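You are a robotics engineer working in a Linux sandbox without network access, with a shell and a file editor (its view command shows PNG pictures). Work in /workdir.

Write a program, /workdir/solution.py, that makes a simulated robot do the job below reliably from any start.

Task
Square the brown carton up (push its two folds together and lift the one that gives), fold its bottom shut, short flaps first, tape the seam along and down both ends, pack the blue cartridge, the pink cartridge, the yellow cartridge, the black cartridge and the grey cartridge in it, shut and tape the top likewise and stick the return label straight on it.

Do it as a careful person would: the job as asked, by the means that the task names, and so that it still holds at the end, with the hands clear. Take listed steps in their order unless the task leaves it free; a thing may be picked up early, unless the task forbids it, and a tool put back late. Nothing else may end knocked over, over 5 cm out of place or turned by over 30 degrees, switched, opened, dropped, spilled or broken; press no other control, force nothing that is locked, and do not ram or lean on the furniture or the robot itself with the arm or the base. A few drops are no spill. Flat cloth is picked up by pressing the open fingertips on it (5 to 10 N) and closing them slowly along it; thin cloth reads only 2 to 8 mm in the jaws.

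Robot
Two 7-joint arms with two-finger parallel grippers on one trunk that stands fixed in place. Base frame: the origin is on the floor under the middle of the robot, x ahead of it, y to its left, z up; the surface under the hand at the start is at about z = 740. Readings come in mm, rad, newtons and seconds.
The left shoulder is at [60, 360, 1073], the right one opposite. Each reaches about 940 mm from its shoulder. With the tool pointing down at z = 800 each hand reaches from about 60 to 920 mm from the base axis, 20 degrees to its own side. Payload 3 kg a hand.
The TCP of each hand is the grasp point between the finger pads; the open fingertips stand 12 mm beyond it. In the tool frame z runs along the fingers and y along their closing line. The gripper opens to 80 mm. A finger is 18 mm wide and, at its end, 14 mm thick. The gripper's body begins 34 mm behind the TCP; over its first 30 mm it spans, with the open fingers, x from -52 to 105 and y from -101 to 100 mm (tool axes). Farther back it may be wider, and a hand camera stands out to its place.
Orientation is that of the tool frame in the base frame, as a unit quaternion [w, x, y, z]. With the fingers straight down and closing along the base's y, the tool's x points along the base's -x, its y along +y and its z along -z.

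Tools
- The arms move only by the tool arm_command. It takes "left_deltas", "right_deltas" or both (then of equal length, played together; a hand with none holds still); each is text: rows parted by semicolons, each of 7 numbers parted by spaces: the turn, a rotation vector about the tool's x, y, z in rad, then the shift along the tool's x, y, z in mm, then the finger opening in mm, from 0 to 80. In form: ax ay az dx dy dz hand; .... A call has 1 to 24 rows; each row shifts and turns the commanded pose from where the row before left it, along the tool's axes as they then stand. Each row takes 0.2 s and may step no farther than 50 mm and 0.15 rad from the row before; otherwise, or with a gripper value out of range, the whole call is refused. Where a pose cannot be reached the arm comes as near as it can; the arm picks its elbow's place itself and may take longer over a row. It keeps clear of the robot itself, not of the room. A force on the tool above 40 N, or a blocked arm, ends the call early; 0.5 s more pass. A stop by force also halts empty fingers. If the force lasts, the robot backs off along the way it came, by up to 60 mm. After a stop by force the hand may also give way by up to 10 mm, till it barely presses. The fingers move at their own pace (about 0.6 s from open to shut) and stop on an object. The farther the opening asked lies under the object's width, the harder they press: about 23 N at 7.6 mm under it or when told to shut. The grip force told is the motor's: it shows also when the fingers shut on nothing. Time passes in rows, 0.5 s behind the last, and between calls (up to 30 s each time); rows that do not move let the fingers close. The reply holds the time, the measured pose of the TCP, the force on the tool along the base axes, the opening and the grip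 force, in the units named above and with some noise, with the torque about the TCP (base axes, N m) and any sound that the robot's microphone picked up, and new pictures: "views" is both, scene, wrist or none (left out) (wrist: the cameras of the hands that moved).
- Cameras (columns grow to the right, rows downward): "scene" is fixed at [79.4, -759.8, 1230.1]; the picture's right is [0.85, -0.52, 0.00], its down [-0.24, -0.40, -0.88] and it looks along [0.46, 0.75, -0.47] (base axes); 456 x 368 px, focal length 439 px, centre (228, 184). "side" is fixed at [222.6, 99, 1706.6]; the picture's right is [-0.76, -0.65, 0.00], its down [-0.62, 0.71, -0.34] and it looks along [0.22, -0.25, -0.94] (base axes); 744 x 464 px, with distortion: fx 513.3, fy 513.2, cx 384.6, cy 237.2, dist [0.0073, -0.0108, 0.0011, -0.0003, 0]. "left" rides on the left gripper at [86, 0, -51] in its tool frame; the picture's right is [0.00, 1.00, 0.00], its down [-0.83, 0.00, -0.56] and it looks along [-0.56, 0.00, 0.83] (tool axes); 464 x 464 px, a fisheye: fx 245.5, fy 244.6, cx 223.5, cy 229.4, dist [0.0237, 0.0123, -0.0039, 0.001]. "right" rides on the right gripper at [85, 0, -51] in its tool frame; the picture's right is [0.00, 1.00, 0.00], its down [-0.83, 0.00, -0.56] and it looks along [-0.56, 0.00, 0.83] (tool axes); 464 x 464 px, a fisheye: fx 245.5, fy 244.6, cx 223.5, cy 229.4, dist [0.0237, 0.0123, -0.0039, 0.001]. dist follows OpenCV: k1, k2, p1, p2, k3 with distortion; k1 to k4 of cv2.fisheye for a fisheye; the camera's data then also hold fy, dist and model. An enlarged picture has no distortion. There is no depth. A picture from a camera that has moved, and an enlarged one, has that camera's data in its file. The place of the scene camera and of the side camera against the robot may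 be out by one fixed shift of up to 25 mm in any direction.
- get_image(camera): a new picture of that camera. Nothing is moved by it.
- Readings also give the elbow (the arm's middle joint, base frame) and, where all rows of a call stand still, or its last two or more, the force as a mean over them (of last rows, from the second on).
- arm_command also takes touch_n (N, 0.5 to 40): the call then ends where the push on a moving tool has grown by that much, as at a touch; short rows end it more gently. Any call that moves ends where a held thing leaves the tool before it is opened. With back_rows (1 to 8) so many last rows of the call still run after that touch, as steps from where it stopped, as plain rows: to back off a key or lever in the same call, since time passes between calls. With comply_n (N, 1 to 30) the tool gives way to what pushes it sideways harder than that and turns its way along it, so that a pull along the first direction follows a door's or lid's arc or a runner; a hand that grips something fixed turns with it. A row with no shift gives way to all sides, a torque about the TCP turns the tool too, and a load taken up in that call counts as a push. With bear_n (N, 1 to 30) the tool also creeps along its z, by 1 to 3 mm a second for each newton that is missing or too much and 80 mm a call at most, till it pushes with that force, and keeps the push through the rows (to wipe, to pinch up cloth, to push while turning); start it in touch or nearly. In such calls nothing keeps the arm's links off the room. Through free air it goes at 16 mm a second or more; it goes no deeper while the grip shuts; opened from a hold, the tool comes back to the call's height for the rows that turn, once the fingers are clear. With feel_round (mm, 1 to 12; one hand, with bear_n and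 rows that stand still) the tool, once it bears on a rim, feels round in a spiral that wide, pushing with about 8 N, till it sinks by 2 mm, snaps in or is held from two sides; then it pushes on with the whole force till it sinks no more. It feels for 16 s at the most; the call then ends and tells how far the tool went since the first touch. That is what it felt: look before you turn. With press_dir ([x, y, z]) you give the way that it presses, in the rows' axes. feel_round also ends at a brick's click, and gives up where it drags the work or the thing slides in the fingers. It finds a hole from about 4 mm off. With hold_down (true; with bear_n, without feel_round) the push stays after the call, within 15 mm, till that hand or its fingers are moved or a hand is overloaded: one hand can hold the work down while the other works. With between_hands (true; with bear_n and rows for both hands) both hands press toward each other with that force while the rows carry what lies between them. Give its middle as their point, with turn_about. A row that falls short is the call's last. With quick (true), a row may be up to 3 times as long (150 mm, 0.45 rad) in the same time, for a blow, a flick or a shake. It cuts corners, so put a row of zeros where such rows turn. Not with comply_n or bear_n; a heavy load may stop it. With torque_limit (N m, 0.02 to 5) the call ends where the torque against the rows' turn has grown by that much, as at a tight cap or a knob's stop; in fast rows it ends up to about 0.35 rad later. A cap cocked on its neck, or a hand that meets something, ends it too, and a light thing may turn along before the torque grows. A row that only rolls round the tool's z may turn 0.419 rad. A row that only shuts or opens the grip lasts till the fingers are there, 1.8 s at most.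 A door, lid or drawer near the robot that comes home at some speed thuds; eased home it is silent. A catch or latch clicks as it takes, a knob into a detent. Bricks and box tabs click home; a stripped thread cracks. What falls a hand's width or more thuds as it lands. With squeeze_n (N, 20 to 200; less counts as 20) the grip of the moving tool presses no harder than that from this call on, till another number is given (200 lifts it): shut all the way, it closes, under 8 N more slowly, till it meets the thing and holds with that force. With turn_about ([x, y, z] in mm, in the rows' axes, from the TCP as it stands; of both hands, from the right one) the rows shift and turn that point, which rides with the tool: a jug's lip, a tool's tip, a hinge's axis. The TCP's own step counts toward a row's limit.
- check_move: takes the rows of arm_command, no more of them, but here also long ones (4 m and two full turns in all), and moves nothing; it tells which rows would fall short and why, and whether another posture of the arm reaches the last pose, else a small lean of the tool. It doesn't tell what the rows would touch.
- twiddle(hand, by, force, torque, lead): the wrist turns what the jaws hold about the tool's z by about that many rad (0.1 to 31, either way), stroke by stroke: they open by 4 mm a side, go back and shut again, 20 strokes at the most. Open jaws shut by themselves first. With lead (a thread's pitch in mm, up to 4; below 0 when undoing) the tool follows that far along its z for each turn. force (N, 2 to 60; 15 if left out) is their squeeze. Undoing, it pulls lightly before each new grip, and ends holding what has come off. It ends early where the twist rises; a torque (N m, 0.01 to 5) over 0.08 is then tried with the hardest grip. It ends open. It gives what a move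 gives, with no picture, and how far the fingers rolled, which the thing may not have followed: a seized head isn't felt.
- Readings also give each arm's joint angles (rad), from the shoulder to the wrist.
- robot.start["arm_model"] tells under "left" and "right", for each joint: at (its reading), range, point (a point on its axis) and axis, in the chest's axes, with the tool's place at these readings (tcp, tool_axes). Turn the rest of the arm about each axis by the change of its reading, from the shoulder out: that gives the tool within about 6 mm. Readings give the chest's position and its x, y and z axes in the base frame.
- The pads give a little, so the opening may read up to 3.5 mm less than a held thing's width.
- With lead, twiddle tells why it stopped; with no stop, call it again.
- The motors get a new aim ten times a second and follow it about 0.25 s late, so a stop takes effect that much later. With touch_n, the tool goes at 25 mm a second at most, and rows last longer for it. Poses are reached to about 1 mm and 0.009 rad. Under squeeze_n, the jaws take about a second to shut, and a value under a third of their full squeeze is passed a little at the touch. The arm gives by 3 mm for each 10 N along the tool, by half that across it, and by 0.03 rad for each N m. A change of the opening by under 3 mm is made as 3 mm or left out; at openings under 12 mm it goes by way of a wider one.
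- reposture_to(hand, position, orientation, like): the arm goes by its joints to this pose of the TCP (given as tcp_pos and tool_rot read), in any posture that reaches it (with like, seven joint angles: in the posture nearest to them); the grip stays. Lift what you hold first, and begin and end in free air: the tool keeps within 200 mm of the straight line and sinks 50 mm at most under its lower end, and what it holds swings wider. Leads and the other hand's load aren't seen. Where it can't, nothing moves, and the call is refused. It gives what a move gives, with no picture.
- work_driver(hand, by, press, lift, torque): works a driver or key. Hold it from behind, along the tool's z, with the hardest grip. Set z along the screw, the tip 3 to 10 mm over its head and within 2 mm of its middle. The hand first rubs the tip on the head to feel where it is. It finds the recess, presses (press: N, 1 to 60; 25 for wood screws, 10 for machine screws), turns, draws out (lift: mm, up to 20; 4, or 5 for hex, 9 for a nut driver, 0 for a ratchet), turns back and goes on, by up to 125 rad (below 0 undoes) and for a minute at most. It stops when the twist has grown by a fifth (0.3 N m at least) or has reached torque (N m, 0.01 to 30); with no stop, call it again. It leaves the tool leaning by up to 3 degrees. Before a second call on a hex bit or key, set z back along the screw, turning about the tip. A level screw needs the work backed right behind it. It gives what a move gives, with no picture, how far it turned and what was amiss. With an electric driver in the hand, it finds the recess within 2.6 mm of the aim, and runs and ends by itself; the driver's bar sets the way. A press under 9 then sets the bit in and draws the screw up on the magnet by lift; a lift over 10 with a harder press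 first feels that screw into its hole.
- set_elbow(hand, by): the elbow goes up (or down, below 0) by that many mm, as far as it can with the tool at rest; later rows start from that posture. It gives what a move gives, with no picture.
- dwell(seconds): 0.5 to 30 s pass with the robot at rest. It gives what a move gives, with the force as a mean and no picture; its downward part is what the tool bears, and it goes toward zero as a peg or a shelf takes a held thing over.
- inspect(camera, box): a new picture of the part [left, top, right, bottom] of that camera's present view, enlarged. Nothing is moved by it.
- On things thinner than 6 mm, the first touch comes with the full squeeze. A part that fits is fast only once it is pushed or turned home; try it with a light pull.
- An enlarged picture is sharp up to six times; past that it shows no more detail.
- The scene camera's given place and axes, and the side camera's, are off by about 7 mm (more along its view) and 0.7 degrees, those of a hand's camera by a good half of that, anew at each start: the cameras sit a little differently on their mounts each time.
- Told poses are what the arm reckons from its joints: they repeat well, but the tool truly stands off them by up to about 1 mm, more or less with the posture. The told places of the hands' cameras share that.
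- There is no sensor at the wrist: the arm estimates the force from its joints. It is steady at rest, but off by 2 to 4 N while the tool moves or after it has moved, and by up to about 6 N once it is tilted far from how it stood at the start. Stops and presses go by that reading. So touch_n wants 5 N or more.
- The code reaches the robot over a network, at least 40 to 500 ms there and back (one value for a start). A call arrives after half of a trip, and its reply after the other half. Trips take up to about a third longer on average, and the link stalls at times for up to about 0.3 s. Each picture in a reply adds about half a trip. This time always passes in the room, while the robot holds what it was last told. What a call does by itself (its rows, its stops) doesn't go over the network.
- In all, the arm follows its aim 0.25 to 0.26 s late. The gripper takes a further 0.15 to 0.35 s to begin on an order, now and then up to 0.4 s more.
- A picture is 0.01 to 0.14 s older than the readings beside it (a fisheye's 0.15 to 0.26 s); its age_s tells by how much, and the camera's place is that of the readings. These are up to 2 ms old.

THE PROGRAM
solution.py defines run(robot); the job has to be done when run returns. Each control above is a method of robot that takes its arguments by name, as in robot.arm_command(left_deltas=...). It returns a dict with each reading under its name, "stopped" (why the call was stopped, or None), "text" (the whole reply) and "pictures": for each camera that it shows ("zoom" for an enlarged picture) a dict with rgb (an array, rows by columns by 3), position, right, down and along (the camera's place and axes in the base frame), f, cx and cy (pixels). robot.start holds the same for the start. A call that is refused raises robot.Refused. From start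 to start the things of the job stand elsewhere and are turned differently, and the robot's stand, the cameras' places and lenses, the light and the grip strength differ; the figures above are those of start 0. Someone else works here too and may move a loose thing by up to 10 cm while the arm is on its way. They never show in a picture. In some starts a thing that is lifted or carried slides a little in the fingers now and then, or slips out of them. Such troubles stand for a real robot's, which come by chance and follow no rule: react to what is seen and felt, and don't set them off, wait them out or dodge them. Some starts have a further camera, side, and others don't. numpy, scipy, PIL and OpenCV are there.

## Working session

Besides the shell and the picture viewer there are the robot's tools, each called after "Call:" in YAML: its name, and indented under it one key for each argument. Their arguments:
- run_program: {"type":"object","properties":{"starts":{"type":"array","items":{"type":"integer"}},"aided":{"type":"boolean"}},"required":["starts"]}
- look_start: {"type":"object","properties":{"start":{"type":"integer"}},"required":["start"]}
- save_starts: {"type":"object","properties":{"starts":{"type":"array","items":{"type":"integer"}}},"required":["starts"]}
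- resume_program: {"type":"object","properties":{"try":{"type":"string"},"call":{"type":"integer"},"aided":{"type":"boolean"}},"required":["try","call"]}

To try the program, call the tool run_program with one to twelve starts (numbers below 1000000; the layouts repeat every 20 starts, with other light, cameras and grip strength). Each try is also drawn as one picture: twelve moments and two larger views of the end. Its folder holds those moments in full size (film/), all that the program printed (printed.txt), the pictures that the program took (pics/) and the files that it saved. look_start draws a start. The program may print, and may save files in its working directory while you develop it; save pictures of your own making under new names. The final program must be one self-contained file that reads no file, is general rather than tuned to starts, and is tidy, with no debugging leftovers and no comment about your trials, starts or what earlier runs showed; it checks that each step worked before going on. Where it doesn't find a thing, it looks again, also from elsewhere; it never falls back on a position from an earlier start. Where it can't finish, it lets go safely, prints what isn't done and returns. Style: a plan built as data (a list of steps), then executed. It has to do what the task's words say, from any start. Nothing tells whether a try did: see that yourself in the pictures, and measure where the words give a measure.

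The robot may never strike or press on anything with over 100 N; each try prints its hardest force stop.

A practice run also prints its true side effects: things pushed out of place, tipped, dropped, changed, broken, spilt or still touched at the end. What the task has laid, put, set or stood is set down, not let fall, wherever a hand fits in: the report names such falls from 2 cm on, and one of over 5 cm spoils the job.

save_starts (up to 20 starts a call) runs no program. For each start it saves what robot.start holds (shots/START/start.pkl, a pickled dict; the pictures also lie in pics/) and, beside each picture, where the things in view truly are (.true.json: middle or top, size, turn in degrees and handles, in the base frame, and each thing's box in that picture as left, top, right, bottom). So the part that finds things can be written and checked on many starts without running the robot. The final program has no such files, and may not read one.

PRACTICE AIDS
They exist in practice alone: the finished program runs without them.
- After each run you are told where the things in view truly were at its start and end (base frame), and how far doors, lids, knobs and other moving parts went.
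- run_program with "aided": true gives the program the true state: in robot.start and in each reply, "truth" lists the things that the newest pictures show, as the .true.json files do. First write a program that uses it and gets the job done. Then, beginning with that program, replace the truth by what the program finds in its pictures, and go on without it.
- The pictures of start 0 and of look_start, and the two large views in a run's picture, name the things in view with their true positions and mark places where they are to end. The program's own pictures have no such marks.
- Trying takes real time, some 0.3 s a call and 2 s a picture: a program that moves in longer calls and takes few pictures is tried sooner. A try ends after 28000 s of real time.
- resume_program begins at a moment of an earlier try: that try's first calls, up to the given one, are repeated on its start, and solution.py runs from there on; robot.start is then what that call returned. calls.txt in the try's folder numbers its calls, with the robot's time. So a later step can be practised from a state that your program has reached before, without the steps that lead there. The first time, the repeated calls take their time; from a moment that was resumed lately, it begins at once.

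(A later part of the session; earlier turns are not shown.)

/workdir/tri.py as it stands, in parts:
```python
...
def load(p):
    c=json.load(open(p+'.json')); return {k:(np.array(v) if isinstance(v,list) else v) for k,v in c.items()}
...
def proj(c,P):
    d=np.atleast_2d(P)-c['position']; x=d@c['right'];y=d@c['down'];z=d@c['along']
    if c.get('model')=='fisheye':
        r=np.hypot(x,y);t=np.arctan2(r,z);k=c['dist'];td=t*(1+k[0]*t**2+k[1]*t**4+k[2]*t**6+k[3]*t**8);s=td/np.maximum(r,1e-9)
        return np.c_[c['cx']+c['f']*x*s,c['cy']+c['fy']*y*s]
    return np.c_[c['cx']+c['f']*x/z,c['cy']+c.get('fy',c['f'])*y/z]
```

View /workdir/v/m.png

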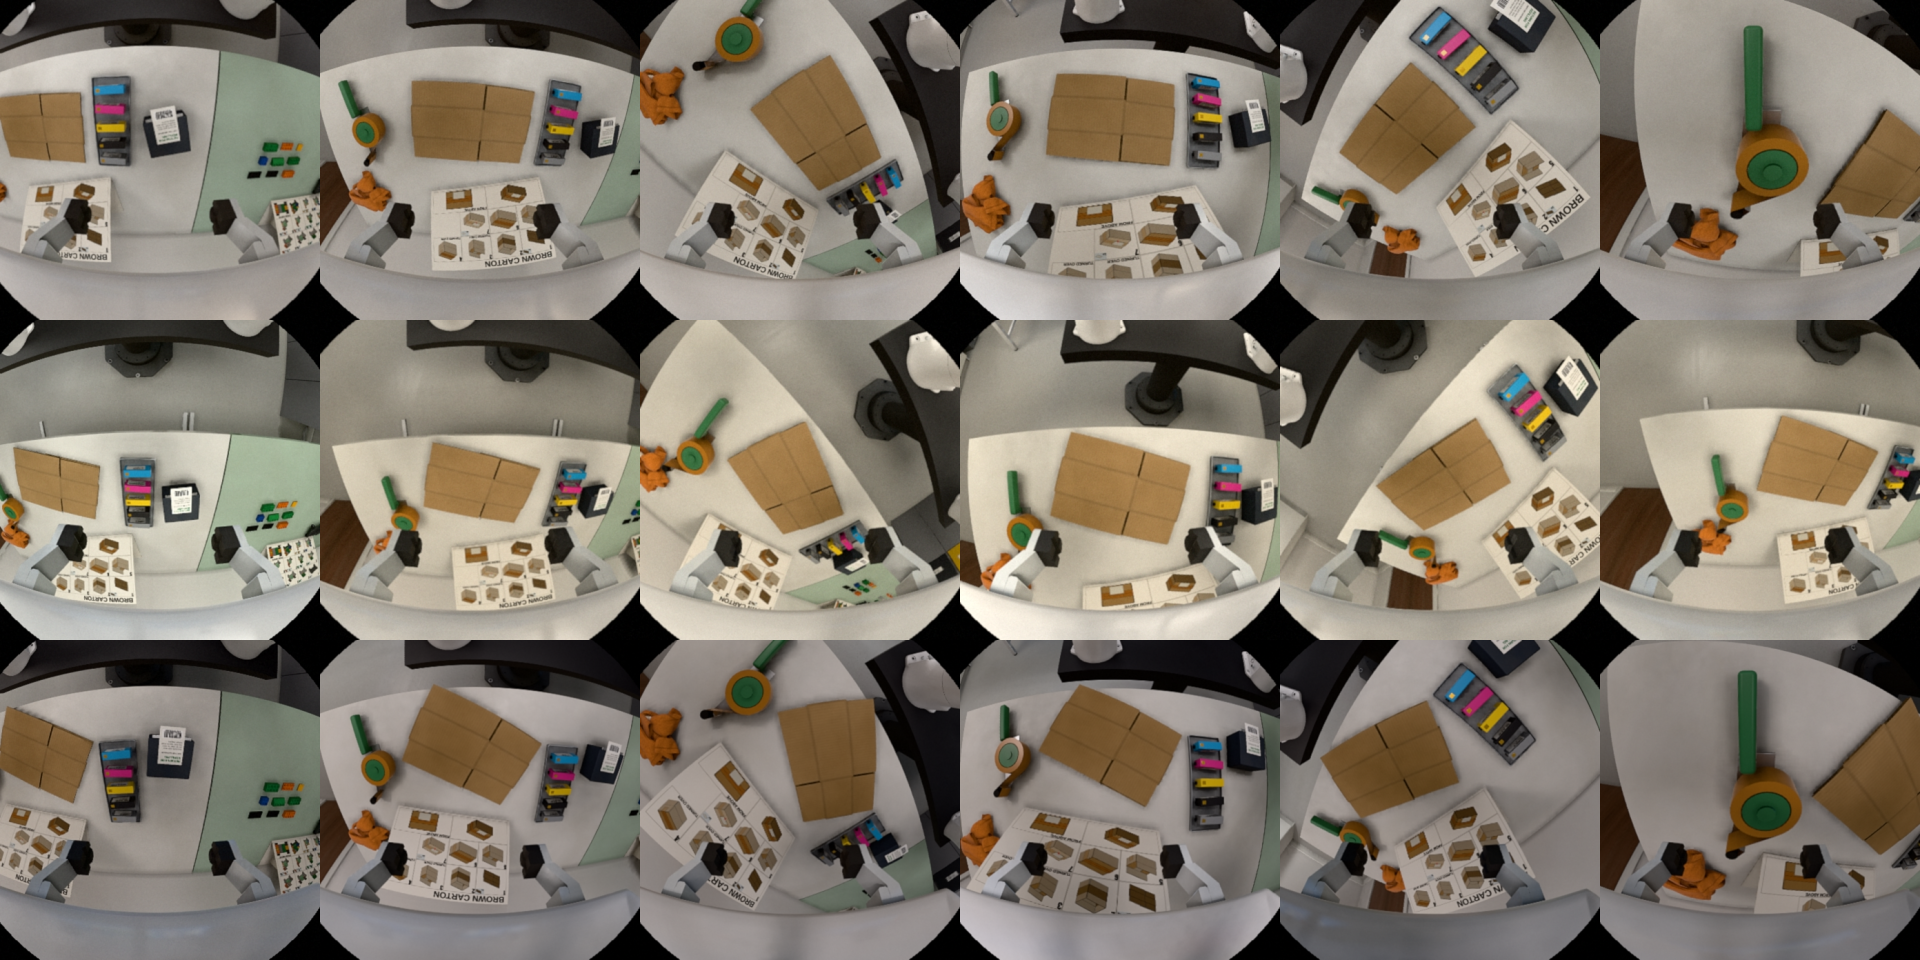

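Call:
run_program:
  starts: [10,11,12,13,14,15,16,17,18,19]
  aided: true

```text
start 10: the program ran to its end; ended at 20 s after 10 calls; force stops 0; side effects: none; picture: runs/046_start10/film.png
truly, at the start (base frame, mm): brown carton middle [413.0, -208.0, 742.0], turned -76.0 degrees; blue cartridge middle [320.0, 30.0, 764.0], turned -93.0 degrees; brown carton inside top [369.0, -218.0, 818.0], turned -76.0 degrees; pink cartridge middle [375.0, 26.0, 764.0], turned -98.0 degrees; yellow cartridge middle [431.0, 21.0, 764.0], turned -94.0 degrees; black cartridge middle [487.0, 17.0, 764.0], turned -92.0 degrees; grey cartridge middle [543.0, 12.0, 764.0], turned -97.0 degrees; return label middle [404.0, 202.0, 815.0], turned -100.0 degrees; brown carton back top flap middle [535.0, -332.0, 751.0], turned to 0.0 degrees (shut 90.0, open 0.0); brown carton front top flap middle [499.0, -186.0, 742.0], turned to 0.0 degrees (shut 90.0, open 0.0); carton leaflet middle [794.0, -246.0, 873.0], turned -89.0 degrees; brown carton left top flap middle [487.0, -153.0, 748.0], turned to 0.0 degrees (shut 90.0, open 0.0); brown carton right top flap middle [539.0, -367.0, 744.0], turned to -0.0 degrees (shut 90.0, open 0.0); brown carton back wall middle [448.0, -353.0, 751.0], turned to 178.0 degrees (shut 90.0, open 0.0); label feeder middle [436.0, 197.0, 777.0], turned -100.0 degrees; brown carton left wall middle [404.0, -174.0, 748.0], turned to 2.0 degrees (shut 90.0, open 0.0)
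truly, at the end (base frame, mm): brown carton middle [413.0, -208.0, 742.0], turned -76.0 degrees; blue cartridge middle [320.0, 30.0, 764.0], turned -93.0 degrees; brown carton inside top [369.0, -218.0, 818.0], turned -76.0 degrees; pink cartridge middle [375.0, 26.0, 764.0], turned -98.0 degrees; yellow cartridge middle [431.0, 21.0, 764.0], turned -94.0 degrees; black cartridge middle [487.0, 17.0, 764.0], turned -92.0 degrees; grey cartridge middle [543.0, 12.0, 764.0], turned -97.0 degrees; return label middle [404.0, 202.0, 815.0], turned -100.0 degrees; green tape gun middle [495.0, -587.0, 769.0], turned 0.0 degrees; label feeder middle [436.0, 197.0, 777.0], turned -100.0 degrees; cartridge tray middle [431.0, 21.0, 747.0], turned -95.0 degrees; brown carton right bottom flap middle [374.0, -408.0, 744.0], turned to -0.0 degrees (shut 90.0, open 0.0); brown carton right wall middle [457.0, -388.0, 744.0], turned to 2.0 degrees (shut 90.0, open 0.0); brown carton back bottom flap middle [362.0, -374.0, 751.0], turned to 0.0 degrees (shut 90.0, open 0.0); brown carton back wall middle [448.0, -353.0, 751.0], turned to 178.0 degrees (shut 90.0, open 0.0); brown carton right top flap middle [539.0, -367.0, 744.0], turned to -0.0 degrees (shut 90.0, open 0.0)
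truly, parts that move: brown carton back top flap turns from 90 (shut) to 0 (open) degrees: 0 at the start, 0 to 0 on the way, 0 at the end; brown carton front top flap turns from 90 (shut) to 0 (open) degrees: 0 at the start, 0 to 0 on the way, 0 at the end; brown carton left top flap turns from 90 (shut) to 0 (open) degrees: 0 at the start, 0 to 0 on the way, 0 at the end; brown carton right top flap turns from 90 (shut) to 0 (open) degrees: -0 at the start, -0 to -0 on the way, -0 at the end; brown carton back wall turns from 90 (shut) to 0 (open) degrees: 178 at the start, 178 to 178 on the way, 178 at the end; brown carton left wall turns from 90 (shut) to 0 (open) degrees: 2 at the start, 2 to 2 on the way, 2 at the end; brown carton back bottom flap turns from 90 (shut) to 0 (open) degrees: 0 at the start, 0 to 0 on the way, 0 at the end; brown carton right wall turns from 90 (shut) to 0 (open) degrees: 2 at the start, 2 to 2 on the way, 2 at the end
{'carton leaflet': ([794.0, -246.0, 873.0], -89.0), 'green tape gun': ([495.0, -587.0, 769.0], 0.0)}

start 11: the program ran to its end; ended at 20 s after 10 calls; force stops 0; side effects: none; picture: runs/046_start11/film.png
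truly, at the start (base frame, mm): brown carton middle [449.0, -223.0, 742.0], turned -69.0 degrees; blue cartridge middle [376.0, -25.0, 764.0], turned -85.0 degrees; brown carton inside top [408.0, -239.0, 818.0], turned -69.0 degrees; pink cartridge middle [432.0, -22.0, 764.0], turned -90.0 degrees; yellow cartridge middle [488.0, -20.0, 764.0], turned -86.0 degrees; black cartridge middle [544.0, -17.0, 764.0], turned -84.0 degrees; grey cartridge middle [599.0, -15.0, 764.0], turned -89.0 degrees; return label middle [458.0, 146.0, 815.0], turned -95.0 degrees; label feeder middle [491.0, 143.0, 777.0], turned -95.0 degrees; brown carton back wall middle [504.0, -362.0, 751.0], turned to 178.0 degrees (shut 90.0, open 0.0); brown carton back top flap middle [587.0, -330.0, 751.0], turned to 0.0 degrees (shut 90.0, open 0.0); brown carton right wall middle [517.0, -395.0, 744.0], turned to 2.0 degrees (shut 90.0, open 0.0); brown carton back bottom flap middle [421.0, -395.0, 751.0], turned to 0.0 degrees (shut 90.0, open 0.0); brown carton right bottom flap middle [438.0, -426.0, 744.0], turned to -0.0 degrees (shut 90.0, open 0.0); brown carton front top flap middle [532.0, -190.0, 742.0], turned to 0.0 degrees (shut 90.0, open 0.0); brown carton left wall middle [436.0, -190.0, 748.0], turned to 2.0 degrees (shut 90.0, open 0.0)
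truly, at the end (base frame, mm): brown carton middle [449.0, -223.0, 742.0], turned -69.0 degrees; blue cartridge middle [376.0, -25.0, 764.0], turned -85.0 degrees; brown carton inside top [408.0, -239.0, 818.0], turned -69.0 degrees; pink cartridge middle [432.0, -22.0, 764.0], turned -90.0 degrees; yellow cartridge middle [488.0, -20.0, 764.0], turned -86.0 degrees; black cartridge middle [544.0, -17.0, 764.0], turned -84.0 degrees; grey cartridge middle [599.0, -15.0, 764.0], turned -89.0 degrees; return label middle [458.0, 146.0, 815.0], turned -95.0 degrees; green tape gun middle [502.0, -624.0, 769.0], turned -3.0 degrees; label feeder middle [491.0, 143.0, 777.0], turned -95.0 degrees; cartridge tray middle [488.0, -20.0, 747.0], turned -87.0 degrees; brown carton right bottom flap middle [438.0, -426.0, 744.0], turned to -0.0 degrees (shut 90.0, open 0.0); brown carton back bottom flap middle [421.0, -395.0, 751.0], turned to 0.0 degrees (shut 90.0, open 0.0); brown carton right wall middle [517.0, -395.0, 744.0], turned to 2.0 degrees (shut 90.0, open 0.0); brown carton back wall middle [504.0, -362.0, 751.0], turned to 178.0 degrees (shut 90.0, open 0.0); brown carton right top flap middle [596.0, -364.0, 744.0], turned to -0.0 degrees (shut 90.0, open 0.0)
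truly, parts that move: brown carton back wall turns from 90 (shut) to 0 (open) degrees: 178 at the start, 178 to 178 on the way, 178 at the end; brown carton back top flap turns from 90 (shut) to 0 (open) degrees: 0 at the start, 0 to 0 on the way, 0 at the end; brown carton right wall turns from 90 (shut) to 0 (open) degrees: 2 at the start, 2 to 2 on the way, 2 at the end; brown carton back bottom flap turns from 90 (shut) to 0 (open) degrees: 0 at the start, 0 to 0 on the way, 0 at the end; brown carton right bottom flap turns from 90 (shut) to 0 (open) degrees: -0 at the start, -0 to -0 on the way, -0 at the end; brown carton front top flap turns from 90 (shut) to 0 (open) degrees: 0 at the start, 0 to 0 on the way, 0 at the end; brown carton left wall turns from 90 (shut) to 0 (open) degrees: 2 at the start, 2 to 2 on the way, 2 at the end; brown carton left bottom flap turns from 90 (shut) to 0 (open) degrees: 0 at the start, 0 to 0 on the way, 0 at the end
{'green tape gun': ([502.0, -624.0, 769.0], -3.0), 'carton leaflet': ([861.0, -165.0, 873.0], -105.0)}

start 12: the program ran to its end; ended at 20 s after 10 calls; force stops 0; side effects: none; picture: runs/046_start12/film.png
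truly, at the start (base frame, mm): brown carton middle [436.0, -182.0, 742.0], turned -87.0 degrees; blue cartridge middle [389.0, 5.0, 764.0], turned -86.0 degrees; brown carton inside top [392.0, -184.0, 818.0], turned -87.0 degrees; pink cartridge middle [445.0, 8.0, 764.0], turned -91.0 degrees; yellow cartridge middle [501.0, 10.0, 764.0], turned -87.0 degrees; black cartridge middle [557.0, 12.0, 764.0], turned -85.0 degrees; grey cartridge middle [613.0, 15.0, 764.0], turned -90.0 degrees; return label middle [470.0, 183.0, 815.0], turned -79.0 degrees; brown carton back top flap middle [532.0, -327.0, 751.0], turned to 0.0 degrees (shut 90.0, open 0.0); brown carton back wall middle [444.0, -331.0, 751.0], turned to 178.0 degrees (shut 90.0, open 0.0); brown carton right top flap middle [530.0, -362.0, 744.0], turned to -0.0 degrees (shut 90.0, open 0.0); brown carton front top flap middle [525.0, -177.0, 742.0], turned to 0.0 degrees (shut 90.0, open 0.0); brown carton right wall middle [445.0, -367.0, 744.0], turned to 2.0 degrees (shut 90.0, open 0.0); brown carton left top flap middle [519.0, -142.0, 748.0], turned to 0.0 degrees (shut 90.0, open 0.0); brown carton left wall middle [435.0, -147.0, 748.0], turned to 2.0 degrees (shut 90.0, open 0.0); label feeder middle [503.0, 189.0, 777.0], turned -79.0 degrees
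truly, at the end (base frame, mm): brown carton middle [436.0, -182.0, 742.0], turned -87.0 degrees; blue cartridge middle [389.0, 5.0, 764.0], turned -86.0 degrees; brown carton inside top [392.0, -184.0, 818.0], turned -87.0 degrees; pink cartridge middle [445.0, 8.0, 764.0], turned -91.0 degrees; yellow cartridge middle [501.0, 10.0, 764.0], turned -87.0 degrees; black cartridge middle [557.0, 12.0, 764.0], turned -85.0 degrees; grey cartridge middle [613.0, 15.0, 764.0], turned -90.0 degrees; return label middle [470.0, 183.0, 815.0], turned -79.0 degrees; green tape gun middle [456.0, -619.0, 769.0], turned 12.0 degrees; label feeder middle [503.0, 189.0, 777.0], turned -79.0 degrees; cartridge tray middle [501.0, 10.0, 747.0], turned -88.0 degrees; brown carton right wall middle [445.0, -367.0, 744.0], turned to 2.0 degrees (shut 90.0, open 0.0); brown carton right bottom flap middle [361.0, -371.0, 744.0], turned to -0.0 degrees (shut 90.0, open 0.0); brown carton right top flap middle [530.0, -362.0, 744.0], turned to -0.0 degrees (shut 90.0, open 0.0); brown carton back wall middle [444.0, -331.0, 751.0], turned to 178.0 degrees (shut 90.0, open 0.0); brown carton back bottom flap middle [355.0, -336.0, 751.0], turned to 0.0 degrees (shut 90.0, open 0.0)
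truly, parts that move: brown carton back top flap turns from 90 (shut) to 0 (open) degrees: 0 at the start, 0 to 0 on the way, 0 at the end; brown carton back wall turns from 90 (shut) to 0 (open) degrees: 178 at the start, 178 to 178 on the way, 178 at the end; brown carton right top flap turns from 90 (shut) to 0 (open) degrees: -0 at the start, -0 to -0 on the way, -0 at the end; brown carton front top flap turns from 90 (shut) to 0 (open) degrees: 0 at the start, 0 to 0 on the way, 0 at the end; brown carton right wall turns from 90 (shut) to 0 (open) degrees: 2 at the start, 2 to 2 on the way, 2 at the end; brown carton left top flap turns from 90 (shut) to 0 (open) degrees: 0 at the start, 0 to 0 on the way, 0 at the end; brown carton left wall turns from 90 (shut) to 0 (open) degrees: 2 at the start, 2 to 2 on the way, 2 at the end; brown carton back bottom flap turns from 90 (shut) to 0 (open) degrees: 0 at the start, 0 to 0 on the way, 0 at the end
{'green tape gun': ([456.0, -619.0, 769.0], 12.0), 'carton leaflet': ([783.0, -204.0, 873.0], -91.0)}

start 13: the program ran to its end; ended at 16 s after 10 calls; force stops 0; side effects: none; picture: runs/046_start13/film.png
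truly, at the start (base frame, mm): brown carton middle [446.0, -76.0, 742.0], turned -75.0 degrees; blue cartridge middle [353.0, 143.0, 764.0], turned -93.0 degrees; brown carton inside top [403.0, -87.0, 818.0], turned -75.0 degrees; pink cartridge middle [409.0, 138.0, 764.0], turned -98.0 degrees; yellow cartridge middle [465.0, 134.0, 764.0], turned -94.0 degrees; black cartridge middle [521.0, 129.0, 764.0], turned -92.0 degrees; grey cartridge middle [576.0, 125.0, 764.0], turned -97.0 degrees; return label middle [417.0, 284.0, 815.0], turned -84.0 degrees; brown carton back wall middle [485.0, -220.0, 751.0], turned to 178.0 degrees (shut 90.0, open 0.0); brown carton back top flap middle [571.0, -197.0, 751.0], turned to 0.0 degrees (shut 90.0, open 0.0); brown carton front top flap middle [531.0, -52.0, 742.0], turned to 0.0 degrees (shut 90.0, open 0.0); brown carton left wall middle [436.0, -42.0, 748.0], turned to 2.0 degrees (shut 90.0, open 0.0); brown carton right wall middle [495.0, -254.0, 744.0], turned to 2.0 degrees (shut 90.0, open 0.0); brown carton left top flap middle [518.0, -19.0, 748.0], turned to 0.0 degrees (shut 90.0, open 0.0); brown carton right top flap middle [577.0, -231.0, 744.0], turned to -0.0 degrees (shut 90.0, open 0.0); brown carton back bottom flap middle [400.0, -244.0, 751.0], turned to 0.0 degrees (shut 90.0, open 0.0)
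truly, at the end (base frame, mm): brown carton middle [446.0, -76.0, 742.0], turned -75.0 degrees; blue cartridge middle [353.0, 143.0, 764.0], turned -93.0 degrees; brown carton inside top [403.0, -87.0, 818.0], turned -75.0 degrees; pink cartridge middle [409.0, 138.0, 764.0], turned -98.0 degrees; yellow cartridge middle [465.0, 134.0, 764.0], turned -94.0 degrees; black cartridge middle [521.0, 129.0, 764.0], turned -92.0 degrees; grey cartridge middle [576.0, 125.0, 764.0], turned -97.0 degrees; return label middle [417.0, 284.0, 815.0], turned -84.0 degrees; green tape gun middle [443.0, -483.0, 769.0], turned -22.0 degrees; label feeder middle [449.0, 287.0, 777.0], turned -84.0 degrees; cartridge tray middle [465.0, 134.0, 747.0], turned -95.0 degrees; brown carton right bottom flap middle [413.0, -277.0, 744.0], turned to -0.0 degrees (shut 90.0, open 0.0); brown carton back bottom flap middle [400.0, -244.0, 751.0], turned to 0.0 degrees (shut 90.0, open 0.0); brown carton right wall middle [495.0, -254.0, 744.0], turned to 2.0 degrees (shut 90.0, open 0.0); brown carton back wall middle [485.0, -220.0, 751.0], turned to 178.0 degrees (shut 90.0, open 0.0); brown carton right top flap middle [577.0, -231.0, 744.0], turned to -0.0 degrees (shut 90.0, open 0.0)
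truly, parts that move: brown carton back wall turns from 90 (shut) to 0 (open) degrees: 178 at the start, 178 to 178 on the way, 178 at the end; brown carton back top flap turns from 90 (shut) to 0 (open) degrees: 0 at the start, 0 to 0 on the way, 0 at the end; brown carton front top flap turns from 90 (shut) to 0 (open) degrees: 0 at the start, 0 to 0 on the way, 0 at the end; brown carton left wall turns from 90 (shut) to 0 (open) degrees: 2 at the start, 2 to 2 on the way, 2 at the end; brown carton right wall turns from 90 (shut) to 0 (open) degrees: 2 at the start, 2 to 2 on the way, 2 at the end; brown carton left top flap turns from 90 (shut) to 0 (open) degrees: 0 at the start, 0 to 0 on the way, 0 at the end; brown carton right top flap turns from 90 (shut) to 0 (open) degrees: -0 at the start, -0 to -0 on the way, -0 at the end; brown carton back bottom flap turns from 90 (shut) to 0 (open) degrees: 0 at the start, 0 to 0 on the way, 0 at the end
{'green tape gun': ([443.0, -483.0, 769.0], -22.0), 'carton leaflet': ([811.0, -105.0, 873.0], -105.0)}

start 14: the program ran to its end; ended at 18 s after 10 calls; force stops 0; side effects: none; picture: runs/046_start14/film.png
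truly, at the start (base frame, mm): brown carton middle [538.0, -163.0, 742.0], turned -88.0 degrees; blue cartridge middle [462.0, 34.0, 764.0], turned -87.0 degrees; brown carton inside top [493.0, -165.0, 818.0], turned -88.0 degrees; pink cartridge middle [518.0, 35.0, 764.0], turned -92.0 degrees; yellow cartridge middle [574.0, 35.0, 764.0], turned -88.0 degrees; black cartridge middle [630.0, 36.0, 764.0], turned -86.0 degrees; grey cartridge middle [686.0, 37.0, 764.0], turned -91.0 degrees; return label middle [570.0, 178.0, 815.0], turned -71.0 degrees; brown carton left bottom flap middle [451.0, -131.0, 748.0], turned to 0.0 degrees (shut 90.0, open 0.0); brown carton left wall middle [536.0, -128.0, 748.0], turned to 2.0 degrees (shut 90.0, open 0.0); brown carton front bottom flap middle [449.0, -166.0, 742.0], turned to 0.0 degrees (shut 90.0, open 0.0); brown carton left top flap middle [621.0, -124.0, 748.0], turned to 0.0 degrees (shut 90.0, open 0.0); brown carton back bottom flap middle [455.0, -316.0, 751.0], turned to 0.0 degrees (shut 90.0, open 0.0); brown carton back wall middle [544.0, -313.0, 751.0], turned to 178.0 degrees (shut 90.0, open 0.0); brown carton front top flap middle [626.0, -159.0, 742.0], turned to 0.0 degrees (shut 90.0, open 0.0); brown carton right bottom flap middle [460.0, -351.0, 744.0], turned to -0.0 degrees (shut 90.0, open 0.0)
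truly, at the end (base frame, mm): brown carton middle [538.0, -163.0, 742.0], turned -88.0 degrees; blue cartridge middle [462.0, 34.0, 764.0], turned -87.0 degrees; brown carton inside top [493.0, -165.0, 818.0], turned -88.0 degrees; pink cartridge middle [518.0, 35.0, 764.0], turned -92.0 degrees; yellow cartridge middle [574.0, 35.0, 764.0], turned -88.0 degrees; black cartridge middle [630.0, 36.0, 764.0], turned -86.0 degrees; grey cartridge middle [686.0, 37.0, 764.0], turned -91.0 degrees; return label middle [570.0, 178.0, 815.0], turned -71.0 degrees; green tape gun middle [540.0, -571.0, 769.0], turned 23.0 degrees; label feeder middle [601.0, 189.0, 777.0], turned -71.0 degrees; cartridge tray middle [574.0, 35.0, 747.0], turned -89.0 degrees; brown carton right wall middle [545.0, -348.0, 744.0], turned to 2.0 degrees (shut 90.0, open 0.0); brown carton right bottom flap middle [460.0, -351.0, 744.0], turned to -0.0 degrees (shut 90.0, open 0.0); brown carton right top flap middle [630.0, -344.0, 744.0], turned to -0.0 degrees (shut 90.0, open 0.0); brown carton back wall middle [544.0, -313.0, 751.0], turned to 178.0 degrees (shut 90.0, open 0.0); brown carton back bottom flap middle [455.0, -316.0, 751.0], turned to 0.0 degrees (shut 90.0, open 0.0)
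truly, parts that move: brown carton left bottom flap turns from 90 (shut) to 0 (open) degrees: 0 at the start, 0 to 0 on the way, 0 at the end; brown carton left wall turns from 90 (shut) to 0 (open) degrees: 2 at the start, 2 to 2 on the way, 2 at the end; brown carton front bottom flap turns from 90 (shut) to 0 (open) degrees: 0 at the start, 0 to 0 on the way, 0 at the end; brown carton left top flap turns from 90 (shut) to 0 (open) degrees: 0 at the start, 0 to 0 on the way, 0 at the end; brown carton back bottom flap turns from 90 (shut) to 0 (open) degrees: 0 at the start, 0 to 0 on the way, 0 at the end; brown carton back wall turns from 90 (shut) to 0 (open) degrees: 178 at the start, 178 to 178 on the way, 178 at the end; brown carton front top flap turns from 90 (shut) to 0 (open) degrees: 0 at the start, 0 to 0 on the way, 0 at the end; brown carton right bottom flap turns from 90 (shut) to 0 (open) degrees: -0 at the start, -0 to -0 on the way, -0 at the end
{'green tape gun': ([540.0, -571.0, 769.0], 23.0), 'carton leaflet': ([906.0, -271.0, 873.0], -80.0)}

start 15: the program ran to its end; ended at 18 s after 10 calls; force stops 0; side effects: none; picture: runs/046_start15/film.png
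truly, at the start (base frame, mm): brown carton middle [461.0, -229.0, 742.0], turned -107.0 degrees; blue cartridge middle [343.0, -17.0, 764.0], turned -88.0 degrees; brown carton inside top [419.0, -216.0, 818.0], turned -107.0 degrees; pink cartridge middle [399.0, -17.0, 764.0], turned -93.0 degrees; yellow cartridge middle [455.0, -17.0, 764.0], turned -89.0 degrees; black cartridge middle [511.0, -17.0, 764.0], turned -87.0 degrees; grey cartridge middle [567.0, -17.0, 764.0], turned -92.0 degrees; return label middle [408.0, 129.0, 815.0], turned -82.0 degrees; brown carton front top flap middle [546.0, -255.0, 742.0], turned to 0.0 degrees (shut 90.0, open 0.0); brown carton left top flap middle [553.0, -220.0, 748.0], turned to 0.0 degrees (shut 90.0, open 0.0); brown carton back top flap middle [502.0, -398.0, 751.0], turned to 0.0 degrees (shut 90.0, open 0.0); carton leaflet middle [809.0, -299.0, 873.0], turned -105.0 degrees; brown carton left wall middle [472.0, -195.0, 748.0], turned to 2.0 degrees (shut 90.0, open 0.0); brown carton back wall middle [417.0, -372.0, 751.0], turned to 178.0 degrees (shut 90.0, open 0.0); label feeder middle [441.0, 134.0, 777.0], turned -82.0 degrees; brown carton left bottom flap middle [391.0, -170.0, 748.0], turned to 0.0 degrees (shut 90.0, open 0.0)
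truly, at the end (base frame, mm): brown carton middle [461.0, -229.0, 742.0], turned -107.0 degrees; blue cartridge middle [343.0, -17.0, 764.0], turned -88.0 degrees; brown carton inside top [419.0, -216.0, 818.0], turned -107.0 degrees; pink cartridge middle [399.0, -17.0, 764.0], turned -93.0 degrees; yellow cartridge middle [455.0, -17.0, 764.0], turned -89.0 degrees; black cartridge middle [511.0, -17.0, 764.0], turned -87.0 degrees; grey cartridge middle [567.0, -17.0, 764.0], turned -92.0 degrees; return label middle [408.0, 129.0, 815.0], turned -82.0 degrees; green tape gun middle [450.0, -633.0, 769.0], turned -12.0 degrees; label feeder middle [441.0, 134.0, 777.0], turned -82.0 degrees; cartridge tray middle [455.0, -17.0, 747.0], turned -90.0 degrees; brown carton right top flap middle [488.0, -431.0, 744.0], turned to -0.0 degrees (shut 90.0, open 0.0); brown carton right wall middle [407.0, -406.0, 744.0], turned to 2.0 degrees (shut 90.0, open 0.0); brown carton back top flap middle [502.0, -398.0, 751.0], turned to 0.0 degrees (shut 90.0, open 0.0); brown carton back wall middle [417.0, -372.0, 751.0], turned to 178.0 degrees (shut 90.0, open 0.0); brown carton right bottom flap middle [326.0, -381.0, 744.0], turned to -0.0 degrees (shut 90.0, open 0.0)
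truly, parts that move: brown carton front top flap turns from 90 (shut) to 0 (open) degrees: 0 at the start, 0 to 0 on the way, 0 at the end; brown carton left top flap turns from 90 (shut) to 0 (open) degrees: 0 at the start, 0 to 0 on the way, 0 at the end; brown carton back top flap turns from 90 (shut) to 0 (open) degrees: 0 at the start, 0 to 0 on the way, 0 at the end; brown carton left wall turns from 90 (shut) to 0 (open) degrees: 2 at the start, 2 to 2 on the way, 2 at the end; brown carton back wall turns from 90 (shut) to 0 (open) degrees: 178 at the start, 178 to 178 on the way, 178 at the end; brown carton left bottom flap turns from 90 (shut) to 0 (open) degrees: 0 at the start, 0 to 0 on the way, 0 at the end; brown carton back bottom flap turns from 90 (shut) to 0 (open) degrees: 0 at the start, 0 to 0 on the way, 0 at the end; brown carton front bottom flap turns from 90 (shut) to 0 (open) degrees: 0 at the start, 0 to 0 on the way, 0 at the end
{'carton leaflet': ([809.0, -299.0, 873.0], -105.0), 'green tape gun': ([450.0, -633.0, 769.0], -12.0)}

start 16: the program ran to its end; ended at 17 s after 9 calls; force stops 0; side effects: none; picture: runs/046_start16/film.png
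truly, at the start (base frame, mm): brown carton middle [679.0, -208.0, 742.0], turned -97.0 degrees; blue cartridge middle [549.0, 44.0, 764.0], turned -94.0 degrees; brown carton inside top [635.0, -203.0, 818.0], turned -97.0 degrees; pink cartridge middle [605.0, 38.0, 764.0], turned -99.0 degrees; yellow cartridge middle [660.0, 33.0, 764.0], turned -95.0 degrees; black cartridge middle [716.0, 27.0, 764.0], turned -93.0 degrees; grey cartridge middle [772.0, 22.0, 764.0], turned -98.0 degrees; return label middle [620.0, 195.0, 815.0], turned -99.0 degrees; brown carton left bottom flap middle [599.0, -163.0, 748.0], turned to 0.0 degrees (shut 90.0, open 0.0); brown carton front bottom flap middle [591.0, -197.0, 742.0], turned to 0.0 degrees (shut 90.0, open 0.0); label feeder middle [653.0, 190.0, 777.0], turned -99.0 degrees; brown carton back bottom flap middle [573.0, -346.0, 751.0], turned to 0.0 degrees (shut 90.0, open 0.0); brown carton left wall middle [684.0, -173.0, 748.0], turned to 2.0 degrees (shut 90.0, open 0.0); brown carton right bottom flap middle [572.0, -381.0, 744.0], turned to -0.0 degrees (shut 90.0, open 0.0); brown carton back wall middle [661.0, -357.0, 751.0], turned to 178.0 degrees (shut 90.0, open 0.0); cartridge tray middle [660.0, 33.0, 747.0], turned -96.0 degrees
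truly, at the end (base frame, mm): brown carton middle [679.0, -208.0, 742.0], turned -97.0 degrees; blue cartridge middle [549.0, 44.0, 764.0], turned -94.0 degrees; brown carton inside top [635.0, -203.0, 818.0], turned -97.0 degrees; pink cartridge middle [605.0, 38.0, 764.0], turned -99.0 degrees; yellow cartridge middle [660.0, 33.0, 764.0], turned -95.0 degrees; black cartridge middle [716.0, 27.0, 764.0], turned -93.0 degrees; grey cartridge middle [772.0, 22.0, 764.0], turned -98.0 degrees; return label middle [620.0, 195.0, 815.0], turned -99.0 degrees; label feeder middle [653.0, 190.0, 777.0], turned -99.0 degrees; cartridge tray middle [660.0, 33.0, 747.0], turned -96.0 degrees; brown carton left bottom flap middle [599.0, -163.0, 748.0], turned to 0.0 degrees (shut 90.0, open 0.0); brown carton right bottom flap middle [572.0, -381.0, 744.0], turned to -0.0 degrees (shut 90.0, open 0.0); brown carton back bottom flap middle [573.0, -346.0, 751.0], turned to 0.0 degrees (shut 90.0, open 0.0); brown carton left wall middle [684.0, -173.0, 748.0], turned to 2.0 degrees (shut 90.0, open 0.0); brown carton front bottom flap middle [591.0, -197.0, 742.0], turned to 0.0 degrees (shut 90.0, open 0.0)
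truly, parts that move: brown carton left bottom flap turns from 90 (shut) to 0 (open) degrees: 0 at the start, 0 to 0 on the way, 0 at the end; brown carton front bottom flap turns from 90 (shut) to 0 (open) degrees: 0 at the start, 0 to 0 on the way, 0 at the end; brown carton back bottom flap turns from 90 (shut) to 0 (open) degrees: 0 at the start, 0 to 0 on the way, 0 at the end; brown carton left wall turns from 90 (shut) to 0 (open) degrees: 2 at the start, 2 to 2 on the way, 2 at the end; brown carton right bottom flap turns from 90 (shut) to 0 (open) degrees: -0 at the start, -0 to -0 on the way, -0 at the end; brown carton back wall turns from 90 (shut) to 0 (open) degrees: 178 at the start, 178 to 178 on the way, 178 at the end; brown carton right wall turns from 90 (shut) to 0 (open) degrees: 2 at the start, 2 to 2 on the way, 2 at the end; brown carton back top flap turns from 90 (shut) to 0 (open) degrees: 0 at the start, 0 to 0 on the way, 0 at the end
{}

start 17: the program ran to its end; ended at 22 s after 10 calls; force stops 0; side effects: none; picture: runs/046_start17/film.png
truly, at the start (base frame, mm): brown carton middle [551.0, -167.0, 742.0], turned -103.0 degrees; blue cartridge middle [482.0, 30.0, 764.0], turned -83.0 degrees; brown carton inside top [508.0, -157.0, 818.0], turned -103.0 degrees; pink cartridge middle [537.0, 35.0, 764.0], turned -88.0 degrees; yellow cartridge middle [593.0, 40.0, 764.0], turned -84.0 degrees; black cartridge middle [649.0, 45.0, 764.0], turned -82.0 degrees; grey cartridge middle [705.0, 50.0, 764.0], turned -87.0 degrees; return label middle [532.0, 188.0, 815.0], turned -90.0 degrees; label feeder middle [565.0, 188.0, 777.0], turned -90.0 degrees; brown carton back wall middle [516.0,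 -313.0, 751.0], turned to 178.0 degrees (shut 90.0, open 0.0); brown carton back bottom flap middle [430.0, -292.0, 751.0], turned to 0.0 degrees (shut 90.0, open 0.0); brown carton back top flap middle [603.0, -334.0, 751.0], turned to 0.0 degrees (shut 90.0, open 0.0); brown carton left wall middle [559.0, -133.0, 748.0], turned to 2.0 degrees (shut 90.0, open 0.0); brown carton right bottom flap middle [426.0, -327.0, 744.0], turned to -0.0 degrees (shut 90.0, open 0.0); brown carton front bottom flap middle [465.0, -147.0, 742.0], turned to 0.0 degrees (shut 90.0, open 0.0); brown carton left bottom flap middle [477.0, -113.0, 748.0], turned to 0.0 degrees (shut 90.0, open 0.0)
truly, at the end (base frame, mm): brown carton middle [551.0, -167.0, 742.0], turned -103.0 degrees; blue cartridge middle [482.0, 30.0, 764.0], turned -83.0 degrees; brown carton inside top [508.0, -157.0, 818.0], turned -103.0 degrees; pink cartridge middle [537.0, 35.0, 764.0], turned -88.0 degrees; yellow cartridge middle [593.0, 40.0, 764.0], turned -84.0 degrees; black cartridge middle [649.0, 45.0, 764.0], turned -82.0 degrees; grey cartridge middle [705.0, 50.0, 764.0], turned -87.0 degrees; return label middle [532.0, 188.0, 815.0], turned -90.0 degrees; green tape gun middle [527.0, -561.0, 769.0], turned -2.0 degrees; label feeder middle [565.0, 188.0, 777.0], turned -90.0 degrees; cartridge tray middle [593.0, 40.0, 747.0], turned -85.0 degrees; brown carton right wall middle [508.0, -347.0, 744.0], turned to 2.0 degrees (shut 90.0, open 0.0); brown carton right top flap middle [591.0, -367.0, 744.0], turned to -0.0 degrees (shut 90.0, open 0.0); brown carton right bottom flap middle [426.0, -327.0, 744.0], turned to -0.0 degrees (shut 90.0, open 0.0); brown carton back wall middle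 [516.0, -313.0, 751.0], turned to 178.0 degrees (shut 90.0, open 0.0); brown carton back top flap middle [603.0, -334.0, 751.0], turned to 0.0 degrees (shut 90.0, open 0.0)
truly, parts that move: brown carton back wall turns from 90 (shut) to 0 (open) degrees: 178 at the start, 178 to 178 on the way, 178 at the end; brown carton back bottom flap turns from 90 (shut) to 0 (open) degrees: 0 at the start, 0 to 0 on the way, 0 at the end; brown carton back top flap turns from 90 (shut) to 0 (open) degrees: 0 at the start, 0 to 0 on the way, 0 at the end; brown carton left wall turns from 90 (shut) to 0 (open) degrees: 2 at the start, 2 to 2 on the way, 2 at the end; brown carton right bottom flap turns from 90 (shut) to 0 (open) degrees: -0 at the start, -0 to -0 on the way, -0 at the end; brown carton front bottom flap turns from 90 (shut) to 0 (open) degrees: 0 at the start, 0 to 0 on the way, 0 at the end; brown carton left bottom flap turns from 90 (shut) to 0 (open) degrees: 0 at the start, 0 to 0 on the way, 0 at the end; brown carton front top flap turns from 90 (shut) to 0 (open) degrees: 0 at the start, 0 to 0 on the way, 0 at the end
{'green tape gun': ([527.0, -561.0, 769.0], -2.0), 'carton leaflet': ([916.0, -266.0, 873.0], -102.0)}

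start 18: the program ran to its end; ended at 21 s after 10 calls; force stops 0; side effects: none; picture: runs/046_start18/film.png
truly, at the start (base frame, mm): brown carton middle [514.0, -165.0, 742.0], turned -112.0 degrees; blue cartridge middle [570.0, 42.0, 764.0], turned 90.0 degrees; brown carton inside top [473.0, -149.0, 818.0], turned -112.0 degrees; pink cartridge middle [514.0, 44.0, 764.0], turned 85.0 degrees; yellow cartridge middle [458.0, 46.0, 764.0], turned 89.0 degrees; black cartridge middle [402.0, 48.0, 764.0], turned 91.0 degrees; grey cartridge middle [346.0, 50.0, 764.0], turned 86.0 degrees; return label middle [513.0, 210.0, 815.0], turned -74.0 degrees; label feeder middle [545.0, 219.0, 777.0], turned -74.0 degrees; brown carton front top flap middle [597.0, -198.0, 742.0], turned to 0.0 degrees (shut 90.0, open 0.0); brown carton left top flap middle [606.0, -164.0, 748.0], turned to 0.0 degrees (shut 90.0, open 0.0); brown carton back top flap middle [542.0, -337.0, 751.0], turned to 0.0 degrees (shut 90.0, open 0.0); brown carton left wall middle [527.0, -132.0, 748.0], turned to 2.0 degrees (shut 90.0, open 0.0); carton leaflet middle [842.0, -234.0, 873.0], turned -103.0 degrees; brown carton back wall middle [459.0, -305.0, 751.0], turned to 178.0 degrees (shut 90.0, open 0.0); cartridge tray middle [458.0, 46.0, 747.0], turned 88.0 degrees
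truly, at the end (base frame, mm): brown carton middle [514.0, -165.0, 742.0], turned -112.0 degrees; blue cartridge middle [570.0, 42.0, 764.0], turned 90.0 degrees; brown carton inside top [473.0, -149.0, 818.0], turned -112.0 degrees; pink cartridge middle [514.0, 44.0, 764.0], turned 85.0 degrees; yellow cartridge middle [458.0, 46.0, 764.0], turned 89.0 degrees; black cartridge middle [402.0, 48.0, 764.0], turned 91.0 degrees; grey cartridge middle [346.0, 50.0, 764.0], turned 86.0 degrees; return label middle [513.0, 210.0, 815.0], turned -74.0 degrees; green tape gun middle [496.0, -515.0, 769.0], turned -7.0 degrees; label feeder middle [545.0, 219.0, 777.0], turned -74.0 degrees; cartridge tray middle [458.0, 46.0, 747.0], turned 88.0 degrees; brown carton right top flap middle [525.0, -368.0, 744.0], turned to -0.0 degrees (shut 90.0, open 0.0); brown carton right wall middle [446.0, -337.0, 744.0], turned to 2.0 degrees (shut 90.0, open 0.0); brown carton back top flap middle [542.0, -337.0, 751.0], turned to 0.0 degrees (shut 90.0, open 0.0); brown carton back wall middle [459.0, -305.0, 751.0], turned to 178.0 degrees (shut 90.0, open 0.0); brown carton right bottom flap middle [367.0, -306.0, 744.0], turned to -0.0 degrees (shut 90.0, open 0.0)
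truly, parts that move: brown carton front top flap turns from 90 (shut) to 0 (open) degrees: 0 at the start, 0 to 0 on the way, 0 at the end; brown carton left top flap turns from 90 (shut) to 0 (open) degrees: 0 at the start, 0 to 0 on the way, 0 at the end; brown carton back top flap turns from 90 (shut) to 0 (open) degrees: 0 at the start, 0 to 0 on the way, 0 at the end; brown carton left wall turns from 90 (shut) to 0 (open) degrees: 2 at the start, 2 to 2 on the way, 2 at the end; brown carton back wall turns from 90 (shut) to 0 (open) degrees: 178 at the start, 178 to 178 on the way, 178 at the end; brown carton back bottom flap turns from 90 (shut) to 0 (open) degrees: 0 at the start, 0 to 0 on the way, 0 at the end; brown carton left bottom flap turns from 90 (shut) to 0 (open) degrees: 0 at the start, 0 to 0 on the way, 0 at the end; brown carton front bottom flap turns from 90 (shut) to 0 (open) degrees: 0 at the start, 0 to 0 on the way, 0 at the end
{'carton leaflet': ([842.0, -234.0, 873.0], -103.0), 'green tape gun': ([496.0, -515.0, 769.0], -7.0)}

start 19: the program ran to its end; ended at 19 s after 10 calls; force stops 0; side effects: none; picture: runs/046_start19/film.png
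truly, at the start (base frame, mm): brown carton middle [475.0, -150.0, 742.0], turned -109.0 degrees; blue cartridge middle [345.0, 84.0, 764.0], turned -92.0 degrees; brown carton inside top [432.0, -135.0, 818.0], turned -109.0 degrees; pink cartridge middle [401.0, 80.0, 764.0], turned -97.0 degrees; yellow cartridge middle [457.0, 76.0, 764.0], turned -93.0 degrees; black cartridge middle [512.0, 72.0, 764.0], turned -91.0 degrees; grey cartridge middle [568.0, 68.0, 764.0], turned -96.0 degrees; return label middle [422.0, 231.0, 815.0], turned -95.0 degrees; label feeder middle [455.0, 228.0, 777.0], turned -95.0 degrees; carton leaflet middle [801.0, -193.0, 873.0], turned -95.0 degrees; brown carton left top flap middle [566.0, -143.0, 748.0], turned to 0.0 degrees (shut 90.0, open 0.0); brown carton front top flap middle [559.0, -178.0, 742.0], turned to 0.0 degrees (shut 90.0, open 0.0); brown carton left wall middle [486.0, -116.0, 748.0], turned to 2.0 degrees (shut 90.0, open 0.0); brown carton back top flap middle [511.0, -320.0, 751.0], turned to 0.0 degrees (shut 90.0, open 0.0); cartridge tray middle [456.0, 76.0, 747.0], turned -94.0 degrees; brown carton back wall middle [427.0, -292.0, 751.0], turned to 178.0 degrees (shut 90.0, open 0.0)
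truly, at the end (base frame, mm): brown carton middle [475.0, -150.0, 742.0], turned -109.0 degrees; blue cartridge middle [345.0, 84.0, 764.0], turned -92.0 degrees; brown carton inside top [432.0, -135.0, 818.0], turned -109.0 degrees; pink cartridge middle [401.0, 80.0, 764.0], turned -97.0 degrees; yellow cartridge middle [457.0, 76.0, 764.0], turned -93.0 degrees; black cartridge middle [512.0, 72.0, 764.0], turned -91.0 degrees; grey cartridge middle [568.0, 68.0, 764.0], turned -96.0 degrees; return label middle [422.0, 231.0, 815.0], turned -95.0 degrees; green tape gun middle [501.0, -524.0, 769.0], turned -6.0 degrees; label feeder middle [455.0, 228.0, 777.0], turned -95.0 degrees; cartridge tray middle [456.0, 76.0, 747.0], turned -94.0 degrees; brown carton right top flap middle [496.0, -352.0, 744.0], turned to -0.0 degrees (shut 90.0, open 0.0); brown carton back top flap middle [511.0, -320.0, 751.0], turned to 0.0 degrees (shut 90.0, open 0.0); brown carton right wall middle [415.0, -325.0, 744.0], turned to 2.0 degrees (shut 90.0, open 0.0); brown carton back wall middle [427.0, -292.0, 751.0], turned to 178.0 degrees (shut 90.0, open 0.0); brown carton right bottom flap middle [335.0, -298.0, 744.0], turned to -0.0 degrees (shut 90.0, open 0.0)
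truly, parts that move: brown carton left top flap turns from 90 (shut) to 0 (open) degrees: 0 at the start, 0 to 0 on the way, 0 at the end; brown carton front top flap turns from 90 (shut) to 0 (open) degrees: 0 at the start, 0 to 0 on the way, 0 at the end; brown carton left wall turns from 90 (shut) to 0 (open) degrees: 2 at the start, 2 to 2 on the way, 2 at the end; brown carton back top flap turns from 90 (shut) to 0 (open) degrees: 0 at the start, 0 to 0 on the way, 0 at the end; brown carton back wall turns from 90 (shut) to 0 (open) degrees: 178 at the start, 178 to 178 on the way, 178 at the end; brown carton back bottom flap turns from 90 (shut) to 0 (open) degrees: 0 at the start, 0 to 0 on the way, 0 at the end; brown carton right bottom flap turns from 90 (shut) to 0 (open) degrees: -0 at the start, -0 to -0 on the way, -0 at the end; brown carton left bottom flap turns from 90 (shut) to 0 (open) degrees: 0 at the start, 0 to 0 on the way, 0 at the end
{'carton leaflet': ([801.0, -193.0, 873.0], -95.0), 'green tape gun': ([501.0, -524.0, 769.0], -6.0)}
```

```bash
cd /workdir
cat > sv.py <<'E'
import pickle,numpy as np
def survey(s):
    log,th=pickle.load(open(f'/workdir/runs/{"045" if s<10 else "046"}_start{s}/survey.pkl','rb'))
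    return {e[0]:e[1] for e in log},{e[0]:e[2] for e in log if len(e)>2},th
E
cat > t.py <<'E'
from sv import *; from tri import proj; import cv2
ims=[]
for s in range(20):
    d,_,th=survey(s)
    X,Y=np.meshgrid(np.arange(1050,100,-4.),np.arange(450,-950,-4.),indexing='ij'); P=np.c_[X.ravel(),Y.ravel(),np.full(X.size,740.)]
    o=[]
    for h in ('left','right'):
        c=d['v0'][h]; uv=proj(c,P).reshape(*X.shape,2).astype(np.float32); o.append(cv2.remap(c['rgb'],uv[...,0],uv[...,1],cv2.INTER_LINEAR))
    im=np.where((Y>-60)[...,None],o[0],o[1])[:,:,::-1].copy()
    for x in range(200,1050,200): cv2.line(im,(0,(1050-x)//4),(8,(1050-x)//4),(0,0,255),1)
    cv2.circle(im,((450+360)//4,(1050-60)//4-12),3,(0,0,255),-1)
    cv2.putText(im,str(s),(12,18),0,.6,(0,255,255),2); ims.append(im)
cv2.imwrite('v/m.png',np.vstack([np.hstack(ims[i:i+5]) for i in range(0,20,5)]))
E
python3 t.py
```

```text
(no output)
```

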